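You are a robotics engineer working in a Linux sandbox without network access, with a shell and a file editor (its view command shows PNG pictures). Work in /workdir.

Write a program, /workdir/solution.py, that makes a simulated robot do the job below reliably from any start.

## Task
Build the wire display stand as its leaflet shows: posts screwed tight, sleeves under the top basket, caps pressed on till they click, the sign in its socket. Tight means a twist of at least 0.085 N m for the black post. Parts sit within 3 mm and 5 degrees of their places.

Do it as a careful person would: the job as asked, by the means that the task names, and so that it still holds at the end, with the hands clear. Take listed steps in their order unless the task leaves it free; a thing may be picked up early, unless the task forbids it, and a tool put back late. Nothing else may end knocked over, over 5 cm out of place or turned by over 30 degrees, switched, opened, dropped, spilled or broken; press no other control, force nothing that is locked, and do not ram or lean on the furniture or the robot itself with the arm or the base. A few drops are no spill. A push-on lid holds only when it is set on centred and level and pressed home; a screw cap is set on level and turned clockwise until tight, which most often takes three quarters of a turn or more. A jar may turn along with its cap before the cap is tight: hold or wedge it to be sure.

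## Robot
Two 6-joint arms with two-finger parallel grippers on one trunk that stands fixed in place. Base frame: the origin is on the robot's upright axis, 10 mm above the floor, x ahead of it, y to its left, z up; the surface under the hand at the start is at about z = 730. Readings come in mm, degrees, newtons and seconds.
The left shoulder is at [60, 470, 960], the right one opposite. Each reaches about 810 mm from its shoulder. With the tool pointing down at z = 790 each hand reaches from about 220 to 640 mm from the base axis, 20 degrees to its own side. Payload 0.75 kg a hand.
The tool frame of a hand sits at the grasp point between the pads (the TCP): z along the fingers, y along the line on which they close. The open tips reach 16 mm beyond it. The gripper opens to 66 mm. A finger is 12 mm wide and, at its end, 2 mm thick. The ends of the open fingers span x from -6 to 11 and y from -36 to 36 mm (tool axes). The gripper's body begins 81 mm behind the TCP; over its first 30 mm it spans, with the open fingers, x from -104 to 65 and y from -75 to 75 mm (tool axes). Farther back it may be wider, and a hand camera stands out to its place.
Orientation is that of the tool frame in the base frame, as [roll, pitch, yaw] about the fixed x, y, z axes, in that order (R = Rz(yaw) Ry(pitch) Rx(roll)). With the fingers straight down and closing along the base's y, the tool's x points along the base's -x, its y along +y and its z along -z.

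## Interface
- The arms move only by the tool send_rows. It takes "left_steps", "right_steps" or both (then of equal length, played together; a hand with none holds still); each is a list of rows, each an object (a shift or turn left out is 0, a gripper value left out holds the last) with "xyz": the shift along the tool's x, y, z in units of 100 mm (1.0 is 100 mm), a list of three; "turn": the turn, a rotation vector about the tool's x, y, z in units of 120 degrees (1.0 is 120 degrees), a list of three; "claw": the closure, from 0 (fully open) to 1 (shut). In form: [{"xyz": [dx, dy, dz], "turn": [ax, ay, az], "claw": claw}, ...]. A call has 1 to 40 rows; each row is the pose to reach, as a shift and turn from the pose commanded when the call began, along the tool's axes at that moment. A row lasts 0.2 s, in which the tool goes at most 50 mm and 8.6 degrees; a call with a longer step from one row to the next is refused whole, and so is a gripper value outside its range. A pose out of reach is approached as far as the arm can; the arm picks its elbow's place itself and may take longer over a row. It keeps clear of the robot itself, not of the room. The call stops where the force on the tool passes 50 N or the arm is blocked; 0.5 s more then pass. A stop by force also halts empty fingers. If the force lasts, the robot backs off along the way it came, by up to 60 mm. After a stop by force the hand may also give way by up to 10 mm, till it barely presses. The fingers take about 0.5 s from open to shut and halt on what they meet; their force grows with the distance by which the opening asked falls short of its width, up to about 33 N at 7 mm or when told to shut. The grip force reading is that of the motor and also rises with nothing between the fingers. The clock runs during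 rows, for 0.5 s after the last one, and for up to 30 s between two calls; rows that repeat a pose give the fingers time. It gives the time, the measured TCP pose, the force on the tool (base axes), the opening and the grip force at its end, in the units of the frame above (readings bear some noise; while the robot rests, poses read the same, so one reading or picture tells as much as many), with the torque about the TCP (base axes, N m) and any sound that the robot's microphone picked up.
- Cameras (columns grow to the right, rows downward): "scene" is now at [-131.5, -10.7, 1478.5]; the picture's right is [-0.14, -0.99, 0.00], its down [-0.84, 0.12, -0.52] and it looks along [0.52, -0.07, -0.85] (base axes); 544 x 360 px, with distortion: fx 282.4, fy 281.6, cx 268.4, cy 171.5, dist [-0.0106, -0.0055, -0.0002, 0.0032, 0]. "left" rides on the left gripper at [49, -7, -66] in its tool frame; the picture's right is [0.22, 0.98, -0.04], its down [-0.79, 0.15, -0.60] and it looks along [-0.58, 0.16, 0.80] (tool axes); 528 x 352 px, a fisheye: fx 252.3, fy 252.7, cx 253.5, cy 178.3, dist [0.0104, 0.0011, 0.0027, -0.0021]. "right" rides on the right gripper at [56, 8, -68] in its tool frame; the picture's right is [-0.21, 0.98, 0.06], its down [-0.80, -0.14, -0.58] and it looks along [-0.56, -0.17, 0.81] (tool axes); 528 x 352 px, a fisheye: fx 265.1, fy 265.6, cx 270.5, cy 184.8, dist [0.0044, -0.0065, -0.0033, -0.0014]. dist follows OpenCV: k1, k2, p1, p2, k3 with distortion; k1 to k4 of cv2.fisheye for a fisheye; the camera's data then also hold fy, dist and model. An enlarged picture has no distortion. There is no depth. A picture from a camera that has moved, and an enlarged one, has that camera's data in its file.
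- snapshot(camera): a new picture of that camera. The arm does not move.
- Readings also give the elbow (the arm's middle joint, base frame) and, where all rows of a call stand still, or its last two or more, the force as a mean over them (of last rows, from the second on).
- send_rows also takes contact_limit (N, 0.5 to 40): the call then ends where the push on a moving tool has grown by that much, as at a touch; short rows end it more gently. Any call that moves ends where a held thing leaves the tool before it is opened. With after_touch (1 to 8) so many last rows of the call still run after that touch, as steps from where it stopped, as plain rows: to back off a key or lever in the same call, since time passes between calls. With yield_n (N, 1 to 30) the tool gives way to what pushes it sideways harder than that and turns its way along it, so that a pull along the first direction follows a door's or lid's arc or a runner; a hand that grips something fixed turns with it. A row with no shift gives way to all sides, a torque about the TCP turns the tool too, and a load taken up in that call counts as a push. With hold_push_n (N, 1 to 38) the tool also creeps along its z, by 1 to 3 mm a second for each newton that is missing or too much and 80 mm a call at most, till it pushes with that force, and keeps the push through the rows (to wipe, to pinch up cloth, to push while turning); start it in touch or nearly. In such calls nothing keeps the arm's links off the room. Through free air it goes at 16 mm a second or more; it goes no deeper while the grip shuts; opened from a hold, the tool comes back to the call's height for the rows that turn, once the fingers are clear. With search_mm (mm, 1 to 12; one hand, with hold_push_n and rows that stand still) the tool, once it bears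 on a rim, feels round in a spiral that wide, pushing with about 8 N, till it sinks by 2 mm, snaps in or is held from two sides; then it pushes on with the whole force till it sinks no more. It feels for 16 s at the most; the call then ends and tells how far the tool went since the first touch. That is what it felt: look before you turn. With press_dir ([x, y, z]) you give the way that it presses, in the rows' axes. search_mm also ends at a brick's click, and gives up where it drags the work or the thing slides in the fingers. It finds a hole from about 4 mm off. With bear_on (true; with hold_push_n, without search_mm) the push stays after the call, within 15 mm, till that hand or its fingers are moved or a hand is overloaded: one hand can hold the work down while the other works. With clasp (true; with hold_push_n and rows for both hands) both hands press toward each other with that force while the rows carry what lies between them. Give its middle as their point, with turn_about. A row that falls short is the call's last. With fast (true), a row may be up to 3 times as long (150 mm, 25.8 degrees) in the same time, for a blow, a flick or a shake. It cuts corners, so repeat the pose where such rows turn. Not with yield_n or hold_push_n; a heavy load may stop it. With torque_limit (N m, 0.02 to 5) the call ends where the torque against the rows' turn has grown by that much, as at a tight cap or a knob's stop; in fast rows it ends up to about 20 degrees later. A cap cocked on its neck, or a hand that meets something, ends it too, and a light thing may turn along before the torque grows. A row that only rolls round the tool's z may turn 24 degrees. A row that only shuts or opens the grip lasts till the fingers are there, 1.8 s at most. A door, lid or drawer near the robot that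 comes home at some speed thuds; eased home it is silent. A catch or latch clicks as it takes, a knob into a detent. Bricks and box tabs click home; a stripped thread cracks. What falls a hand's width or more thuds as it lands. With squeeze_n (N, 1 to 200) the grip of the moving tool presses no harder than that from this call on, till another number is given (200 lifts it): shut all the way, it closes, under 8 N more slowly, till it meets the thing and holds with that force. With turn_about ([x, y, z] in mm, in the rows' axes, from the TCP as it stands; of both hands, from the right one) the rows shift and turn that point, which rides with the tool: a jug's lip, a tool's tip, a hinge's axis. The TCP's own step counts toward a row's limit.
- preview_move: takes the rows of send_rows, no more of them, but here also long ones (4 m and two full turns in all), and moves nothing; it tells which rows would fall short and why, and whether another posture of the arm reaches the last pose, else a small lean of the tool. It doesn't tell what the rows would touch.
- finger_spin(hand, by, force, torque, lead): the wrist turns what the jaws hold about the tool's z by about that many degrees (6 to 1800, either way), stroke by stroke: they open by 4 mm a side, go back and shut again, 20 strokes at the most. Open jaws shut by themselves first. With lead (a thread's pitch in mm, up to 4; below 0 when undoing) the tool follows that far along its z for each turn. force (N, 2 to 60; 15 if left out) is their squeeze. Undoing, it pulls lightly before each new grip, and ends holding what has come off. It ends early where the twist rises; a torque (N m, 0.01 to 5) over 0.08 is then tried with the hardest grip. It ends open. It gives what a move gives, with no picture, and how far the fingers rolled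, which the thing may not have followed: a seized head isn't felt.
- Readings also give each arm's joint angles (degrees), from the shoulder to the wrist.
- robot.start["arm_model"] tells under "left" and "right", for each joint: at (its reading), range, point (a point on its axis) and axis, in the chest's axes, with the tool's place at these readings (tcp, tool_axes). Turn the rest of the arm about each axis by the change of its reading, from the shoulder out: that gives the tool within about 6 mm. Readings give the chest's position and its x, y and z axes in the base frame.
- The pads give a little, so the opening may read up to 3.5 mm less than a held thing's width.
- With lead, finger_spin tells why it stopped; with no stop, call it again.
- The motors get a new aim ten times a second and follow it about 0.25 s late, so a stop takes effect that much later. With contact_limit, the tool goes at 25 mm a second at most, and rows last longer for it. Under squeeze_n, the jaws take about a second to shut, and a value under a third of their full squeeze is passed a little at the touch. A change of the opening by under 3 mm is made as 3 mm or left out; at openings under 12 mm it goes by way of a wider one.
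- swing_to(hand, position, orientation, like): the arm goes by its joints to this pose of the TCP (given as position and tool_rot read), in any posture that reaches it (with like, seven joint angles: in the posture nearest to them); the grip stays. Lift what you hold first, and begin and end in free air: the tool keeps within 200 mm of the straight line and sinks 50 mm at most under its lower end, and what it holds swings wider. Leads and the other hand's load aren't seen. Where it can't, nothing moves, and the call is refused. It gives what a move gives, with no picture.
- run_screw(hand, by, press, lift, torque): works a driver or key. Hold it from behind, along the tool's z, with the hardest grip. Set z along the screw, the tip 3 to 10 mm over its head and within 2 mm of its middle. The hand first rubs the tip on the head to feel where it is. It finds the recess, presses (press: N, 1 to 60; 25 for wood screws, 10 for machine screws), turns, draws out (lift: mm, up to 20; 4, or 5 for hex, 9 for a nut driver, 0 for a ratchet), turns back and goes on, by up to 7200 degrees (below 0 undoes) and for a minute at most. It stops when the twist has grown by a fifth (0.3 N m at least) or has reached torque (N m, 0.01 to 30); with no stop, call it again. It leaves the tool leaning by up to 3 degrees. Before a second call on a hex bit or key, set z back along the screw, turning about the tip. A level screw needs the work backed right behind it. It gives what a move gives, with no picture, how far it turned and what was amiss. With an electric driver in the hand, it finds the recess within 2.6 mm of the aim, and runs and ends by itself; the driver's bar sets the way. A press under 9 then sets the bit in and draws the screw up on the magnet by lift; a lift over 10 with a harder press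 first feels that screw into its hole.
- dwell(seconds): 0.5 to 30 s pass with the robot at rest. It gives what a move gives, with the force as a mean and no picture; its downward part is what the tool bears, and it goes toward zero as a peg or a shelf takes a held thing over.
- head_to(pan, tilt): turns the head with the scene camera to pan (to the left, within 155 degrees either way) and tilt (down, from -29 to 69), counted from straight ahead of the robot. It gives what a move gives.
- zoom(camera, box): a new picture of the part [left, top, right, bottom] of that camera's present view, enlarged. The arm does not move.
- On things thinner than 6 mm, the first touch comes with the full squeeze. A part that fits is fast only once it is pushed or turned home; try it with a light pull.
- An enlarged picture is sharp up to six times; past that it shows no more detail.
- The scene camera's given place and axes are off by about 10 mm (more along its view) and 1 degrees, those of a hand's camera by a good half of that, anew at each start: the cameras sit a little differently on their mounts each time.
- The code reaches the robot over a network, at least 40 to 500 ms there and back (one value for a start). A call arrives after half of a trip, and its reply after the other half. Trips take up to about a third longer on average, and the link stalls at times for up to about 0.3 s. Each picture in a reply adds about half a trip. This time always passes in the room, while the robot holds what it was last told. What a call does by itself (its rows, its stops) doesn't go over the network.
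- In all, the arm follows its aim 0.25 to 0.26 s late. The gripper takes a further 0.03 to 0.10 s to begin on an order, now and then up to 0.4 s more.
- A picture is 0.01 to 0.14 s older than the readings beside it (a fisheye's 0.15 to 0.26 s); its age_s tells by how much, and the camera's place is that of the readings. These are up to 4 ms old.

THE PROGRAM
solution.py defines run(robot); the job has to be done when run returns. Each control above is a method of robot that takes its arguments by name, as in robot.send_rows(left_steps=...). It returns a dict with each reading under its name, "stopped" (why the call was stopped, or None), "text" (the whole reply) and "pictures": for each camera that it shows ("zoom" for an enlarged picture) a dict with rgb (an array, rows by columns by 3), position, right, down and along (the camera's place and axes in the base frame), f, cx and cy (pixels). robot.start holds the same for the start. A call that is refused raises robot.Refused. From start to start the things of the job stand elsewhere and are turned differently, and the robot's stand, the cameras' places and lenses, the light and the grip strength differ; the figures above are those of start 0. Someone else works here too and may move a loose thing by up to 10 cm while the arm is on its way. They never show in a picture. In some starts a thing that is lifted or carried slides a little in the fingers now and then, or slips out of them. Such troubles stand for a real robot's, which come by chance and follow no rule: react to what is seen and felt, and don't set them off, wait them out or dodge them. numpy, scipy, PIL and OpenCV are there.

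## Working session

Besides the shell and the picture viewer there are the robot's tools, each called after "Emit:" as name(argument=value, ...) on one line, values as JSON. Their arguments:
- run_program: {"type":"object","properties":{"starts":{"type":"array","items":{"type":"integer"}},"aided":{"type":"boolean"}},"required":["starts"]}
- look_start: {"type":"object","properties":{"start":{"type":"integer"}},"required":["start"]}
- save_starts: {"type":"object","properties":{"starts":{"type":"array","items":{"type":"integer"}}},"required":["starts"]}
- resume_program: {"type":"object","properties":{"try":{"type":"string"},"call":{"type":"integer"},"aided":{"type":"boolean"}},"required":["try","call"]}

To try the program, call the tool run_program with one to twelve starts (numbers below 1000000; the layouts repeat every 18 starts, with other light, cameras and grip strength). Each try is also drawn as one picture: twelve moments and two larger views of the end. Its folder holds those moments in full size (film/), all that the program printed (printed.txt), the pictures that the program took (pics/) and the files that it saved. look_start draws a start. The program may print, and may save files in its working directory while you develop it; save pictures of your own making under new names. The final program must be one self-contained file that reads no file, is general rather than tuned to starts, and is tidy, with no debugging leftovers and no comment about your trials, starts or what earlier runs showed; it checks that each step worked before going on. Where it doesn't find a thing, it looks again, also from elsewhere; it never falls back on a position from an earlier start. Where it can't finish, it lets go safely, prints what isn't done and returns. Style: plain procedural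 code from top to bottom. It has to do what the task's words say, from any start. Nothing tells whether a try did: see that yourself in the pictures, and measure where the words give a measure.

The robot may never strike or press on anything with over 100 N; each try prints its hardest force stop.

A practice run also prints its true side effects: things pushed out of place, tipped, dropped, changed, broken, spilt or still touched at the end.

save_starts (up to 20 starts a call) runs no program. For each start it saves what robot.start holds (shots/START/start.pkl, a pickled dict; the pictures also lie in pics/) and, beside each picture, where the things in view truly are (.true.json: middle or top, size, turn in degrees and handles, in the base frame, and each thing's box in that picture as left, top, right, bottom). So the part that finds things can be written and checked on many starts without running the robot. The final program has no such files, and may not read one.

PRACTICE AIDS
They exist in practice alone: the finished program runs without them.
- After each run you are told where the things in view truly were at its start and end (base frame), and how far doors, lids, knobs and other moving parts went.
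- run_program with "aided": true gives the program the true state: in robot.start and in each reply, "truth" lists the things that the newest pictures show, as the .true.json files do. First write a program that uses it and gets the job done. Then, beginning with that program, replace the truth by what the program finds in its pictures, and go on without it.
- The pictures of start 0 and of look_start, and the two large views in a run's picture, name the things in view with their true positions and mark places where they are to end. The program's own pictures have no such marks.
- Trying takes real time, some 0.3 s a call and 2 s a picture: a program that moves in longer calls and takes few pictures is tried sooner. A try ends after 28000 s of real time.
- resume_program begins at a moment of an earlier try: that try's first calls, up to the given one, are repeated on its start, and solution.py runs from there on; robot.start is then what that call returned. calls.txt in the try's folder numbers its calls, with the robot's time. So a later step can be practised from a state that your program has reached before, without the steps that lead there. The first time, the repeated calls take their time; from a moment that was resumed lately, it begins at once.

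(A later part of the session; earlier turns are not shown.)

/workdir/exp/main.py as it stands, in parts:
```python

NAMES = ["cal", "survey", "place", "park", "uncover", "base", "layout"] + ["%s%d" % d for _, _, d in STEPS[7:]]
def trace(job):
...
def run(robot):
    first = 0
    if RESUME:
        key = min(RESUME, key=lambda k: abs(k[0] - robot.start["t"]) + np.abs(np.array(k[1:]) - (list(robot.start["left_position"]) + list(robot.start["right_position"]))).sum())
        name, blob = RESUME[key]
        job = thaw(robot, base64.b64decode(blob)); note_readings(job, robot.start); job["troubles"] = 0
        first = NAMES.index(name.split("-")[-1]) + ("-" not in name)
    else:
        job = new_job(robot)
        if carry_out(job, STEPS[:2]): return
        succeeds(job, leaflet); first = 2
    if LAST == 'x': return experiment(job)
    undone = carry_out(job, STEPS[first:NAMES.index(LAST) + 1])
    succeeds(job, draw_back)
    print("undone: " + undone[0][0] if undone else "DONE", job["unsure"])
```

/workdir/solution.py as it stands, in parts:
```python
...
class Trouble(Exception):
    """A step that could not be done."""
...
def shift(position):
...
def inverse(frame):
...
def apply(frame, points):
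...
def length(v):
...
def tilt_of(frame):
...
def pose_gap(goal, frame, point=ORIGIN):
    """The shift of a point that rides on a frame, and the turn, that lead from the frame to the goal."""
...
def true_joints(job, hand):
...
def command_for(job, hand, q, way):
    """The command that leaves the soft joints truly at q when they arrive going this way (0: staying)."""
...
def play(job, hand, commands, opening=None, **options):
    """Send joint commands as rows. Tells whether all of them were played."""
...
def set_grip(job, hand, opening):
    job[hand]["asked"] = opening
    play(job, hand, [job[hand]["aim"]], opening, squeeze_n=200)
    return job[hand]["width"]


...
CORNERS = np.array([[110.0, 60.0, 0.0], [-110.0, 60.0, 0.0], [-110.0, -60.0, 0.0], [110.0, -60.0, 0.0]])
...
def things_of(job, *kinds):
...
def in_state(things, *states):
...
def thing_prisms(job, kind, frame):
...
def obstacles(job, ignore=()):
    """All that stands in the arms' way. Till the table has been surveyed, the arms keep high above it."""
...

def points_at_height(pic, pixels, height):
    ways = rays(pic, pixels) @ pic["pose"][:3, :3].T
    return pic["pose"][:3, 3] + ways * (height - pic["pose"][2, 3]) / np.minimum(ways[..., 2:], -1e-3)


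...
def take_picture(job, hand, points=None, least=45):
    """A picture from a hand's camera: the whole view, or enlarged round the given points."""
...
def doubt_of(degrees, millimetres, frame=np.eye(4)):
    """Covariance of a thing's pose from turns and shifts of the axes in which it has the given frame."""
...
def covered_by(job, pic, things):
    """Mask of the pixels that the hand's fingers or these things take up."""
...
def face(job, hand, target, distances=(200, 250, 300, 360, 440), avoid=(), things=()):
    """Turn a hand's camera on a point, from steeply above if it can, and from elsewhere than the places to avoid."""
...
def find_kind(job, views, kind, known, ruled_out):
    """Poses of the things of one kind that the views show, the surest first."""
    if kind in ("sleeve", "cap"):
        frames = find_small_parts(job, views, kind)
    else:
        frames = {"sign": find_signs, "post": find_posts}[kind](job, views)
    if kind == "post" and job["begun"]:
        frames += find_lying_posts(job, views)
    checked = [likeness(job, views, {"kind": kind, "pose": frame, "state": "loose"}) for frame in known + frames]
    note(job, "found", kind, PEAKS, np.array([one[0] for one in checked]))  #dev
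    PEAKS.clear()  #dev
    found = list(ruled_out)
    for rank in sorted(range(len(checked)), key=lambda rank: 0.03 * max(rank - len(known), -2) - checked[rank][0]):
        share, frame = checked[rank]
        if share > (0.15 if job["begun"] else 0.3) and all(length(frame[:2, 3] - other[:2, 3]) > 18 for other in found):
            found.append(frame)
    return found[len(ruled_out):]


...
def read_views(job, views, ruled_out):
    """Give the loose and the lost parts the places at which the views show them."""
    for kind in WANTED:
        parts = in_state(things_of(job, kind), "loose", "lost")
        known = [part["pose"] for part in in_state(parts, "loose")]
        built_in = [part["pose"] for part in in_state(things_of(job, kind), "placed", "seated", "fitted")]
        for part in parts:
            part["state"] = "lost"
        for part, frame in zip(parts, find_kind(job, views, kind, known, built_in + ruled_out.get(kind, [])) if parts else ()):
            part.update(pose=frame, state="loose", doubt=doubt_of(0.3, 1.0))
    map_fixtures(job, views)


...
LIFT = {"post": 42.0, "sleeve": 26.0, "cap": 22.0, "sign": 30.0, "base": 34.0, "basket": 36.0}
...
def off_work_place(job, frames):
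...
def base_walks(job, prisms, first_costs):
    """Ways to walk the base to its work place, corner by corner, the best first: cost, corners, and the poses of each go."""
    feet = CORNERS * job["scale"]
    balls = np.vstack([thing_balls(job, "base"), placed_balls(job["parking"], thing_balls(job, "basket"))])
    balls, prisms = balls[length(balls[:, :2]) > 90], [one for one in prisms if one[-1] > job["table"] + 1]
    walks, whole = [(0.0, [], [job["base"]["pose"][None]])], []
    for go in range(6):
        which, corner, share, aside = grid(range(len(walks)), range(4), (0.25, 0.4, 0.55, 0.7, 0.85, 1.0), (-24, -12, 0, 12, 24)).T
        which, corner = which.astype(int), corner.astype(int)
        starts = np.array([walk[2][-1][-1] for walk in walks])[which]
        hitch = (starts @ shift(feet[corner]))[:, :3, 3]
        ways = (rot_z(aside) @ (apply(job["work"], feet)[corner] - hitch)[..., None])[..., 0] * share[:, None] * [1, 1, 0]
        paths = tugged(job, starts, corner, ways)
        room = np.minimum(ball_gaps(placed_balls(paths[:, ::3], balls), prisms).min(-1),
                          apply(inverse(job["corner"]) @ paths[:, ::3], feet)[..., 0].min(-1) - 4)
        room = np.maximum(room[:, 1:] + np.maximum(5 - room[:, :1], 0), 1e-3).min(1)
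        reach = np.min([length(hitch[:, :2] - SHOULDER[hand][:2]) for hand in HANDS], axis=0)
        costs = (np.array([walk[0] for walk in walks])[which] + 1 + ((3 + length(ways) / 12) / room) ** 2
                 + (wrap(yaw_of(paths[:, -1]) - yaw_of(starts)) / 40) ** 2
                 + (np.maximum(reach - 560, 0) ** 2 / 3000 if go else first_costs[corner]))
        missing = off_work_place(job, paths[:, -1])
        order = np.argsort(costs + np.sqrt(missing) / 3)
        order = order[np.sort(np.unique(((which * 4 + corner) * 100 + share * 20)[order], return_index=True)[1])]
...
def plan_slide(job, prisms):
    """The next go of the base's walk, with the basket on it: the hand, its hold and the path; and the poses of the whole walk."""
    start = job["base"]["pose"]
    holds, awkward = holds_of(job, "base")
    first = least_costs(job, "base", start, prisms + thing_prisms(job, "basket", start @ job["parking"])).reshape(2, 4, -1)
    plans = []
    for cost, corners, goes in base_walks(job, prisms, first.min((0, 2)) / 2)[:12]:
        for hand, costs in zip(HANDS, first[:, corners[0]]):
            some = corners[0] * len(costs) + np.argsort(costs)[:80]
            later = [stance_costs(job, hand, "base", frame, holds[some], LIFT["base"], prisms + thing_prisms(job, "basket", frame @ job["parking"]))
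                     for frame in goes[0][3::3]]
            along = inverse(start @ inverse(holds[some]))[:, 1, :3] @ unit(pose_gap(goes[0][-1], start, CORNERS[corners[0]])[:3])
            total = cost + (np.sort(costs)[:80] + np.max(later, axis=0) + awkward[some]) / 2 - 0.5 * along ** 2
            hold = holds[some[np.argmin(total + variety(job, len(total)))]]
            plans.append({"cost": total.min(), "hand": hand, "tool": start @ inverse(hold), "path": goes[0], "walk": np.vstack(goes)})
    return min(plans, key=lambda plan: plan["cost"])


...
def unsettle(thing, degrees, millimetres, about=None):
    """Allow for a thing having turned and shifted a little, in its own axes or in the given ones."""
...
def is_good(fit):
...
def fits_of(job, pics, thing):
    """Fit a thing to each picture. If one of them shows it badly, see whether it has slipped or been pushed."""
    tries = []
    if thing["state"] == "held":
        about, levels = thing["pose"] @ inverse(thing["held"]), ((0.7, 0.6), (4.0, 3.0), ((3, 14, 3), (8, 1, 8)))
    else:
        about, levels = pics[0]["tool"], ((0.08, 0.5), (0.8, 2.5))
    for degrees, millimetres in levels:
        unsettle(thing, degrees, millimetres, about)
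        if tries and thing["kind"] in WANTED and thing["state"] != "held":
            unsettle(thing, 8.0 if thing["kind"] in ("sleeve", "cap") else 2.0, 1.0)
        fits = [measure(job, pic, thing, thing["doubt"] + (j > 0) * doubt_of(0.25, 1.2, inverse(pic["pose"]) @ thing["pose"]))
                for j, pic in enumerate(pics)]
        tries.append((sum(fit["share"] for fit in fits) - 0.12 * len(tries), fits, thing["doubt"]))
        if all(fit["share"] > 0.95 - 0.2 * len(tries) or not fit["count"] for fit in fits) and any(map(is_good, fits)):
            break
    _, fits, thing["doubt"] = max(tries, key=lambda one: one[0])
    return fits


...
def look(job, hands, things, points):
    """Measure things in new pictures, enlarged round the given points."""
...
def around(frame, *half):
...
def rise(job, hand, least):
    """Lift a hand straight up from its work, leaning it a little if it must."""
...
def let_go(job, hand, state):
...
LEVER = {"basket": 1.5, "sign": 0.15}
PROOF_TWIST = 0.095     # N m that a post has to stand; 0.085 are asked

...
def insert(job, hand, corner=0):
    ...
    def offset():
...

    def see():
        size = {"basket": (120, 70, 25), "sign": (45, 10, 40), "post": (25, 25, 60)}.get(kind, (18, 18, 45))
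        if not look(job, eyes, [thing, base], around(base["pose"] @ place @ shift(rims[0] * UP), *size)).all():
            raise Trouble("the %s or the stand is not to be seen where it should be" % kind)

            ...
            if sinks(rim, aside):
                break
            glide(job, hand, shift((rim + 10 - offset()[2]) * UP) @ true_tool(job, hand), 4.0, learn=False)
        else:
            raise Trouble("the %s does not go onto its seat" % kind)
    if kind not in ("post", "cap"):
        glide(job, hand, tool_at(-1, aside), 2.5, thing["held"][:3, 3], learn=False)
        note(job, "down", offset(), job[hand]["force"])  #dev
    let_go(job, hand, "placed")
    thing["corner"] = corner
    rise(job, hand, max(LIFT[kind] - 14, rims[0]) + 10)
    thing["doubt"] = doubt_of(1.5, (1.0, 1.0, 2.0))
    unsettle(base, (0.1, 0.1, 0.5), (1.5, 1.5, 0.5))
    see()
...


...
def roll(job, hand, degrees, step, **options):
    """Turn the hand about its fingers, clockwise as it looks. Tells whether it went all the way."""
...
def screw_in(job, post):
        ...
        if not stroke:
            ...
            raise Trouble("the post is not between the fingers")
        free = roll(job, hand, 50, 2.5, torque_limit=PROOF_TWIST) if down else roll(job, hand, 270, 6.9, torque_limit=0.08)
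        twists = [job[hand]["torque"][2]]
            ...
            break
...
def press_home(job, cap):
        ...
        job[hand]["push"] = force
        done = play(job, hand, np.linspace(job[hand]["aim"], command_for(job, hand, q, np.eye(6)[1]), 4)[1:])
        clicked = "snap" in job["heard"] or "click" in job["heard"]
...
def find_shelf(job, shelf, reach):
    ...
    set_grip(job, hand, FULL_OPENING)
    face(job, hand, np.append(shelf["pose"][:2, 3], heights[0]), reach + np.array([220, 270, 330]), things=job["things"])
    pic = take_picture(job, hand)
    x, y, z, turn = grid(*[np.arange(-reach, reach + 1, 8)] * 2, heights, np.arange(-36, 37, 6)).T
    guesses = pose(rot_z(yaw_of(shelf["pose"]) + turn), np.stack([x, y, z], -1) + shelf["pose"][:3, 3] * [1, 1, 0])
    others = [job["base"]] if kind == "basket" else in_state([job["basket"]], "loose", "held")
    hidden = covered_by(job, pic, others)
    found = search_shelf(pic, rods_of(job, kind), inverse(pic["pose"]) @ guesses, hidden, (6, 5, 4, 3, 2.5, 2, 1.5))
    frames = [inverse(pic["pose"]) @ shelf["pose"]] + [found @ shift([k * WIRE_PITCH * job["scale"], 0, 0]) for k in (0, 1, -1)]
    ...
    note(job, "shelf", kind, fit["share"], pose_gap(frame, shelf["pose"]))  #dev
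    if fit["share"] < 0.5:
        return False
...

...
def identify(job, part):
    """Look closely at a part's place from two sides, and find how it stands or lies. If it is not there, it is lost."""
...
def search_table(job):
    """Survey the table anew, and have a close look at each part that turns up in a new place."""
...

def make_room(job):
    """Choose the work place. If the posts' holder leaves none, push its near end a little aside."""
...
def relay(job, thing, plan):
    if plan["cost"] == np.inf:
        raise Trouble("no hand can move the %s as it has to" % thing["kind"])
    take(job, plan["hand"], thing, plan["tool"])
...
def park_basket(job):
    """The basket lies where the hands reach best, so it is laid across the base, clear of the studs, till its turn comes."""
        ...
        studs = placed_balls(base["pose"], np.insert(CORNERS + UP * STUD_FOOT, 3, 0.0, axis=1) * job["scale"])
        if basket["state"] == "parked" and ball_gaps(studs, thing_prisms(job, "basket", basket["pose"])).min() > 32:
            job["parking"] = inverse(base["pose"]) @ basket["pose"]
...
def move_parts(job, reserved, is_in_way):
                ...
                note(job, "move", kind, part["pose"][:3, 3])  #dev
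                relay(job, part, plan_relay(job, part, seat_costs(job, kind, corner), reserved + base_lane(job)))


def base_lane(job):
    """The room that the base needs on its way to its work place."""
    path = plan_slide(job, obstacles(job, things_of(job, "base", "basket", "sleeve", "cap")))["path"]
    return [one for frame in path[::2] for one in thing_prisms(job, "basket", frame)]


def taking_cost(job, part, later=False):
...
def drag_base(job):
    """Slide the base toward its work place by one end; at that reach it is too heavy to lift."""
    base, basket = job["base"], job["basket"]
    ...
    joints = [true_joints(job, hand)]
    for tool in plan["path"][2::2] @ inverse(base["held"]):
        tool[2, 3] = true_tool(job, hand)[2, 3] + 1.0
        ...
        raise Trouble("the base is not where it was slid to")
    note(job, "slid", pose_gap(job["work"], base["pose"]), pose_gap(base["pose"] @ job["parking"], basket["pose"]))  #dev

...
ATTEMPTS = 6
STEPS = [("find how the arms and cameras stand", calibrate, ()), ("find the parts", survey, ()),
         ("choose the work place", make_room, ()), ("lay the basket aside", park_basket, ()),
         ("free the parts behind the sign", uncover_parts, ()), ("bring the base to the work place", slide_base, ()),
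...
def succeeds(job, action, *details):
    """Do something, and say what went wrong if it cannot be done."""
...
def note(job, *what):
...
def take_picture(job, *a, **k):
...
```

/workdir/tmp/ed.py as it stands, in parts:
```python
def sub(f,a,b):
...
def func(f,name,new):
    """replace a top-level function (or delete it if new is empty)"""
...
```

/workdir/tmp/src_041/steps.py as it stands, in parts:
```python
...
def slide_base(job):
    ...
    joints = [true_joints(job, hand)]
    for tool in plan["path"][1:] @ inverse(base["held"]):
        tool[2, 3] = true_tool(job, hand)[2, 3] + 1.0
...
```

```bash
cd /workdir && tail -qn1 runs/041_*/printed.txt runs/042_*/printed.txt; cat tmp/ed.py; cat tmp/off.py | head -60; ls -la --time-style=full-iso runs/042_*/log.pkl runs/041_*/log.pkl | awk '{print $7, $9}'
```

```text
real 1889 s, cpu 128 s
real 254 s, cpu 33 s
real 671 s, cpu 53 s
real 1944 s, cpu 111 s
real 1171 s, cpu 83 s
real 300 s, cpu 34 s
real 282 s, cpu 30 s
real 262 s, cpu 28 s
real 623 s, cpu 76 s
real 3436 s, cpu 344 s
real 1425 s, cpu 257 s
real 626 s, cpu 146 s
real 351 s, cpu 42 s
real 1280 s, cpu 210 s
def sub(f,a,b):
    f='/workdir/src/%s.py'%f; s=open(f).read(); assert s.count(a)==1,(f,s.count(a),a); open(f,'w').write(s.replace(a,b))
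def func(f,name,new):
    """replace a top-level function (or delete it if new is empty)"""
    import re
    f='/workdir/src/%s.py'%f; s=open(f).read(); m=re.search(r'^def %s\(.*?(?=^\S|\Z)'%name,s[0:],re.S|re.M)
    a=s.index('def %s('%name); m=re.search(r'^[^\s]',s[a+4:],re.M) ; 
    rest=s[a:].split('\n'); k=1
    while k<len(rest) and (rest[k]=='' or rest[k][0] in ' \t'): k+=1
    tail='\n'.join(rest[k:]); new=new.strip('\n')
    open(f,'w').write((s[:a]+(new+'\n\n\n' if new else '')+tail).rstrip('\n')+'\n')
import os; os.environ['OMP_NUM_THREADS']='1'
import sys,pickle,zlib,glob,time,json
sys.path.insert(0,'/workdir')
import devtools, lib
from lib import *
from PIL import Image
np.set_printoptions(suppress=True,linewidth=200,precision=2,legacy='1.25')
lib.note=lambda job,*a: print(*['%.2f'%w if isinstance(w,(float,np.floating)) else w for w in a]) if job.get('verbose',1) else None
def load_job(run,mark=None,views=True):
    d=glob.glob(f'/workdir/runs/{run}')[0]
    ex=pickle.load(open(d+'/extra.pkl','rb'))
    n,blob=ex['marks'][mark or list(ex['marks'])[-1]]
    job=pickle.loads(zlib.decompress(blob)); job['views']=[]; job['n']=n
    for h in HANDS: job[h]['lens']['rgb']=np.zeros(job[h]['lens']['shape'],np.uint8)
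    log,files=devtools.load(run)
    job['log']=log; job['ex']=ex
    def pic(k):
        p=dict(ex['pics'][k]); p.setdefault('other arm',np.zeros((0,4))); p['rgb']=devtools.rgb(files[k]); return locate_camera(job,p)
    job['pic']=pic
    if views: job['views']=[pic(k) for k,p in ex['pics'].items() if p.get('model')=='fisheye' and k<=n]
    return job
def truths(job,upto=None):
    out=[]
    for n,name,kw,r in job['log']:
        if upto and n>upto: break
        for t in r.get('truth') or []:
            if 'centre' in t and not any(o['name']==t['name'] and np.allclose(o['centre'],t['centre'],atol=3) for o in out): out.append(t)
    return out
def save(ims,cols=3,name='/workdir/tmp/s.png',w=None):
    ims=[np.dstack([i]*3) if i.ndim==2 else i for i in ims]
    ims=[np.clip(i*255,0,255).astype(np.uint8) if i.dtype!=np.uint8 else i for i in ims]
    if w: ims=[cv2.resize(i,(w,int(i.shape[0]*w/i.shape[1])),interpolation=cv2.INTER_AREA) for i in ims]
    h=max(i.shape[0] for i in ims); w=max(i.shape[1] for i in ims)
    W=np.zeros((h*((len(ims)+cols-1)//cols),w*cols,3),np.uint8)
    for j,i in enumerate(ims): W[j//cols*h:,j%cols*w:][:i.shape[0],:i.shape[1]]=i
    Image.fromarray(W).save(name)
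def overlay(p,last=None):
    im=p['rgb'].copy()
    for px,good,sw in p.get('dbg',[])[-(last or 99):]:
        for q,g in zip(px,good): cv2.circle(im,(int(q[0]*8),int(q[1]*8)),8,(0,255,0) if g else (255,0,255),-1,shift=3)
    cv2.putText(im,'%d %s'%(p['n'],p['hand'][0]),(4,20),0,0.7,(255,255,0),2)
    return im
NAMES={'base':'stand base','basket':'top basket','sign':'price sign','post':'black post','sleeve':'tapered sleeve','cap':'post cap'}
def check(job,T):
    o={}
    for t in job['things']:
        c=np.array([u['centre'][:2] for u in T if u['name']==NAMES[t['kind']]]); d=t['pose'][:2,3]-c; o.setdefault(t['kind'],[]).append(d[np.argmin(length(d))])
    return ' '.join('%s%s'%(k,np.round(length(np.array(v))).astype(int)) for k,v in o.items())
def draw_plan(job,k=0.55,extra=()):
    W,H=int(1200*k),int(540*k); im=np.full((H,W,3),255,np.uint8)
    px=lambda p:(int((660-p[1])*k),int((790-p[0])*k))
    for sy in (470,-470): cv2.circle(im,px((60,sy)),int(568*k),(0,200,0),1)
    cv2.polylines(im,[np.array([px(apply(job['corner'],p)) for p in ([600,0,0],[0,0,0],[0,1200,0])])],False,(0,0,255),1)
    def dp(p,col):
        cx,cy,c,s,hx,hy,r,b,t=p
        if hx==0: cv2.circle(im,px((cx,cy)),int(r*k),col,-1)
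        else: cv2.polylines(im,[np.array([px((cx+c*hx*a-s*hy*b,cy+s*hx*a+c*hy*b)) for a,b in ((1,1),(1,-1),(-1,-1),(-1,1))])],True,col,1)
    for p in [q for f in job['fixtures'] for q in fixture_prisms(f)]: dp(p,(220,140,0))
    for t in job['things']:
        for p in thing_prisms(job,t['kind'],t['pose']): dp(p,{'cap':(255,0,0),'sleeve':(150,150,150),'sign':(255,0,0),'basket':(200,0,200)}.get(t['kind'],(0,0,0)))
02:25:20.342046108 runs/041_start39/log.pkl
01:58:32.805978305 runs/041_start40/log.pkl
02:05:06.013994890 runs/041_start41/log.pkl
02:27:02.282050408 runs/041_start43/log.pkl
02:13:25.914015975 runs/041_start45/log.pkl
01:58:50.969979071 runs/041_start48/log.pkl
01:59:08.837979825 runs/041_start51/log.pkl
01:58:43.601978761 runs/041_start60/log.pkl
04:07:12.862303924 runs/042_start72/log.pkl
04:53:29.538421040 runs/042_start73/log.pkl
04:20:03.242336418 runs/042_start74/log.pkl
04:06:43.062302667 runs/042_start80/log.pkl
04:02:08.458291085 runs/042_start85/log.pkl
04:18:21.386332121 runs/042_start86/log.pkl
```

```bash
cd /workdir/tmp && cat > e43.py <<'EOF'
from ed import *
func('steps','base_lane','''
def base_lane(job):
    """The room that the base needs on its way to its work place."""
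    walk = plan_slide(job, obstacles(job, things_of(job, "base", "basket", "sleeve", "cap")))["walk"]
    return [one for frame in [*walk[::3], job["work"]] for one in thing_prisms(job, "basket", frame)]
''')
sub('steps','"""Slide the base toward its work place by one end; at that reach it is too heavy to lift."""','"""Draw the base toward its work place by one corner; at that reach it is too heavy to lift."""')
sub('steps','''    if plan["cost"] == np.inf:
        raise Trouble("the base cannot be slid''','''    note(job, "walk", plan["hand"], plan["cost"], len(plan["walk"]) // 13, pose_gap(plan["path"][-1], plan["path"][0]), 180 - tilt_of(plan["tool"]))  #dev
    if plan["cost"] == np.inf:
        raise Trouble("the base cannot be slid''')
sub('steps','plan["path"][2::2] @','plan["path"][1:] @')
sub('steps','''    note(job, "slid", pose_gap(job["work"], base["pose"]),''','''    note(job, "slid", pose_gap(plan["path"][-1], base["pose"]), off_work_place(job, base["pose"]),''')
sub('steps','''    for go in range(6):
        park_basket(job)
        missing = length(apply(base["pose"], CORNERS) - apply(job["work"], CORNERS)).max()
        if missing < 4 + 3 * go and upright''','''    for go in range(10):
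        park_basket(job)
        if off_work_place(job, base["pose"]) < 6 + 1.5 * go and upright''')
sub('steps','''.min() > 32:''','''.min() > 25:''')
sub('plan','''apply(inverse(job["corner"]) @ paths[:, ::3], feet)[..., 0].min(-1) - 4)''','''(apply(inverse(job["corner"]) @ paths[:, ::3], feet)[..., 0].min(-1) - 3) / 1.3)''')
sub('plan','''            plans.append({"cost": total.min(), "hand": hand, "tool": start @ inverse(hold), "path": goes[0], "walk": np.vstack(goes)})
    return min(plans, key=lambda plan: plan["cost"])''','''            plans.append({"cost": total.min(), "hand": hand, "tool": start @ inverse(hold), "path": goes[0], "walk": np.vstack(goes)})
    plan = min(plans, key=lambda plan: plan["cost"])
    return plan if plan["cost"] < 80 else dict(plan, cost=np.inf)''')
# find_shelf
sub('steps','''    face(job, hand, np.append(shelf["pose"][:2, 3], heights[0]), reach + np.array([220, 270, 330]), things=job["things"])
    pic = take_picture(job, hand)
''','''    middle = np.append(shelf["pose"][:2, 3], heights[0])
    face(job, hand, middle, 1.5 * reach + np.array([220, 260, 310]), things=job["things"])
    pic = take_picture(job, hand, around(shift(middle), 130 + reach, 130 + reach, 0))
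''')
sub('steps','''    hidden = covered_by(job, pic, others)
''','''    hidden = covered_by(job, pic, others * (state != "parked"))
''')
sub('steps','if fit["share"] < 0.5:','if not is_good(fit):')
# motion
sub('motion','''    job[hand]["asked"] = opening
    play(job, hand, [job[hand]["aim"]], opening, squeeze_n=200)''','''    """Open or shut the fingers, with the joints held midway in their friction so that the hand stays where it is."""
    job[hand]["asked"] = opening
    play(job, hand, [command_for(job, hand, true_joints(job, hand), np.zeros(6))], opening, squeeze_n=200)''')
sub('skills','''        free = roll(job, hand, 50, 2.5''','''        play(job, hand, [command_for(job, hand, true_joints(job, hand), 0.8 * SHOULDER_DOWN)])
        free = roll(job, hand, 50, 2.5''')
sub('skills','command_for(job, hand, q, np.eye(6)[1])','command_for(job, hand, q, SHOULDER_DOWN)')
sub('skills','''PROOF_TWIST =''','''SHOULDER_DOWN = np.eye(6)[1]
PROOF_TWIST =''')
# slip levels
sub('skills','''        about, levels = thing["pose"] @ inverse(thing["held"]), ((0.7, 0.6), (4.0, 3.0), ((3, 14, 3), (8, 1, 8)))
''','''        about, give = thing["pose"] @ inverse(thing["held"]), 4.0 if thing["kind"] == "basket" else 1.2
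        levels = (0.7, 0.6), ((give, 5, give), (3, 0.7, 3)), ((give, 14, give), (8, 0.7, 8))
''')
sub('skills','''    def see():
''','''    def see(first=0):
''')
sub('skills','if not look(job, eyes, [thing, base]','if not look(job, eyes[first:], [thing, base]')
sub('skills','''    let_go(job, hand, "placed")
''','''    if kind == "sign" and len(eyes) > 1:
        unsettle(thing, 0.0, (0, 4, 0))
        see(1)
        note(job, "witness", offset())  #dev
        if abs(offset()[1]) > 4:
            rise(job, hand, LIFT[kind])
            raise Trouble("the sign has gone down beside its socket")
    let_go(job, hand, "placed")
''')
# doubtful parts
sub('survey','''    found = list(ruled_out)
''','''    found = [(0.0, frame) for frame in ruled_out]
''')
sub('survey','''for other in found):
            found.append(frame)''','''for _, other in found):
            found.append((share, frame))''')
sub('survey','"""Poses of the things of one kind that the views show, the surest first."""','"""Likeness and pose of the things of one kind that the views show, the surest first."""')
sub('survey','''        for part, frame in zip(parts, find_kind(job, views, kind, known, built_in + ruled_out.get(kind, [])) if parts else ()):
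            part.update(pose=frame, state="loose", doubt=doubt_of(0.3, 1.0))''','''        for part, (share, frame) in zip(parts, find_kind(job, views, kind, known, built_in + ruled_out.get(kind, [])) if parts else ()):
            part.update(pose=frame, state="loose", doubt=doubt_of(0.3, 1.0), likeness=share)''')
sub('steps','''def make_room(job):''','''def check_parts(job):
    """Have a closer look at the small parts that showed but faintly."""
    for part in in_state(things_of(job, "sleeve", "cap"), "loose"):
        if part["likeness"] < 0.7:
            identify(job, part)
    if in_state(job["things"], "lost"):
        search_table(job)


def make_room(job):''')
sub('start','''("find the parts", survey, ()),
         ("choose''','''("find the parts", survey, ()),
         ("check the parts", check_parts, ()), ("choose''')
func('vis','points_at_height','')
s=open('/workdir/exp/main.py').read()
s=s.replace('"survey", "place"','"survey", "check", "place"').replace('STEPS[7:]','STEPS[8:]').replace("succeeds(job, leaflet); first = 2","first = 2")
open('/workdir/exp/main.py','w').write(s)
EOF
python e43.py && cd .. && python mk.py sign0 && cd tmp && python names.py ../solution.py | head -20; python ov.py 3 500 042_start72:147 042_start85:162 042_start86:140 042_start74:757 042_start80:160 042_start73:139
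```

```text
unused local profile in lathe
unused local xs in wire_shelf
unused local ys in wire_shelf
unused local middle in box_edges
unused local half in box_edges
unused local kinds in things_of
unused local states in in_state
unused local job in clearance
unused local side in hidden_pixels
unused local own in visible_outline
unused local distance in measure
unused local points in search_shelf
unused local lines in search_shelf
unused local corner in later_obstacles
unused local job in least_costs
unused local kind in least_costs
unused local frames in least_costs
unused local prisms in least_costs
unused local step in least_costs
unused local job in upright_costs
```

View /workdir/tmp/s.png

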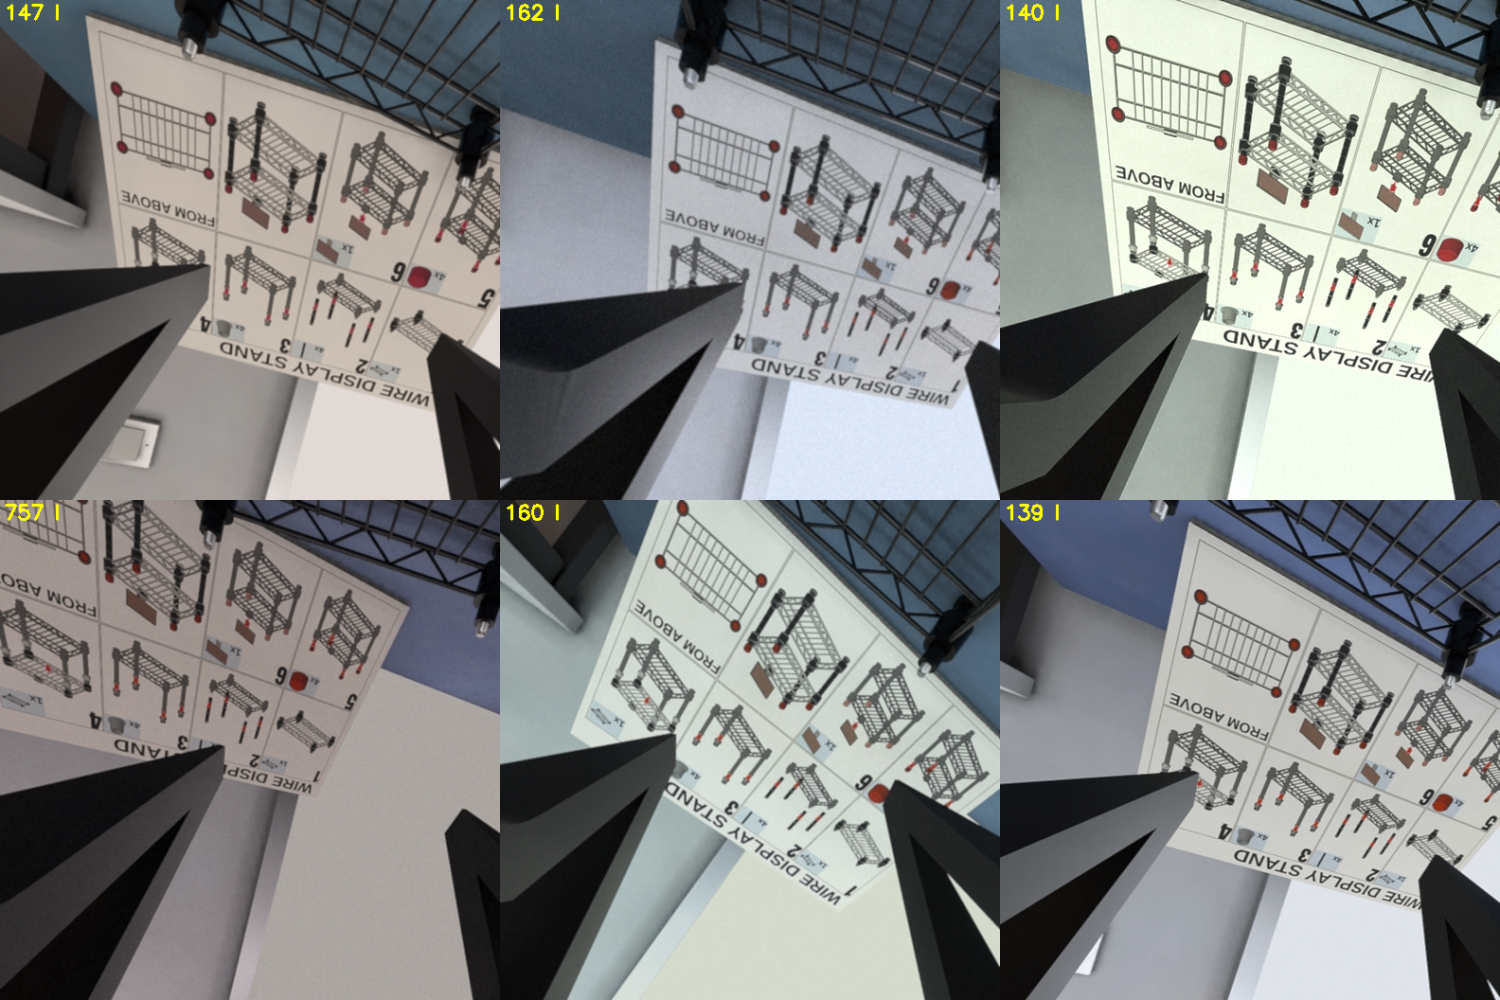

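```bash
cd /workdir && cd tmp && python names.py ../solution.py | grep -v 'unused local' | head; cd ..; df -h /workdir | tail -1; du -sh runs
```

```text
undefined experiment in run
unused top: ['_', 'fit_part', 'leaflet']
dups ['run', 'take_picture']
/dev/vda        252G  3.7G   78G   5% /
2.1G	runs
```

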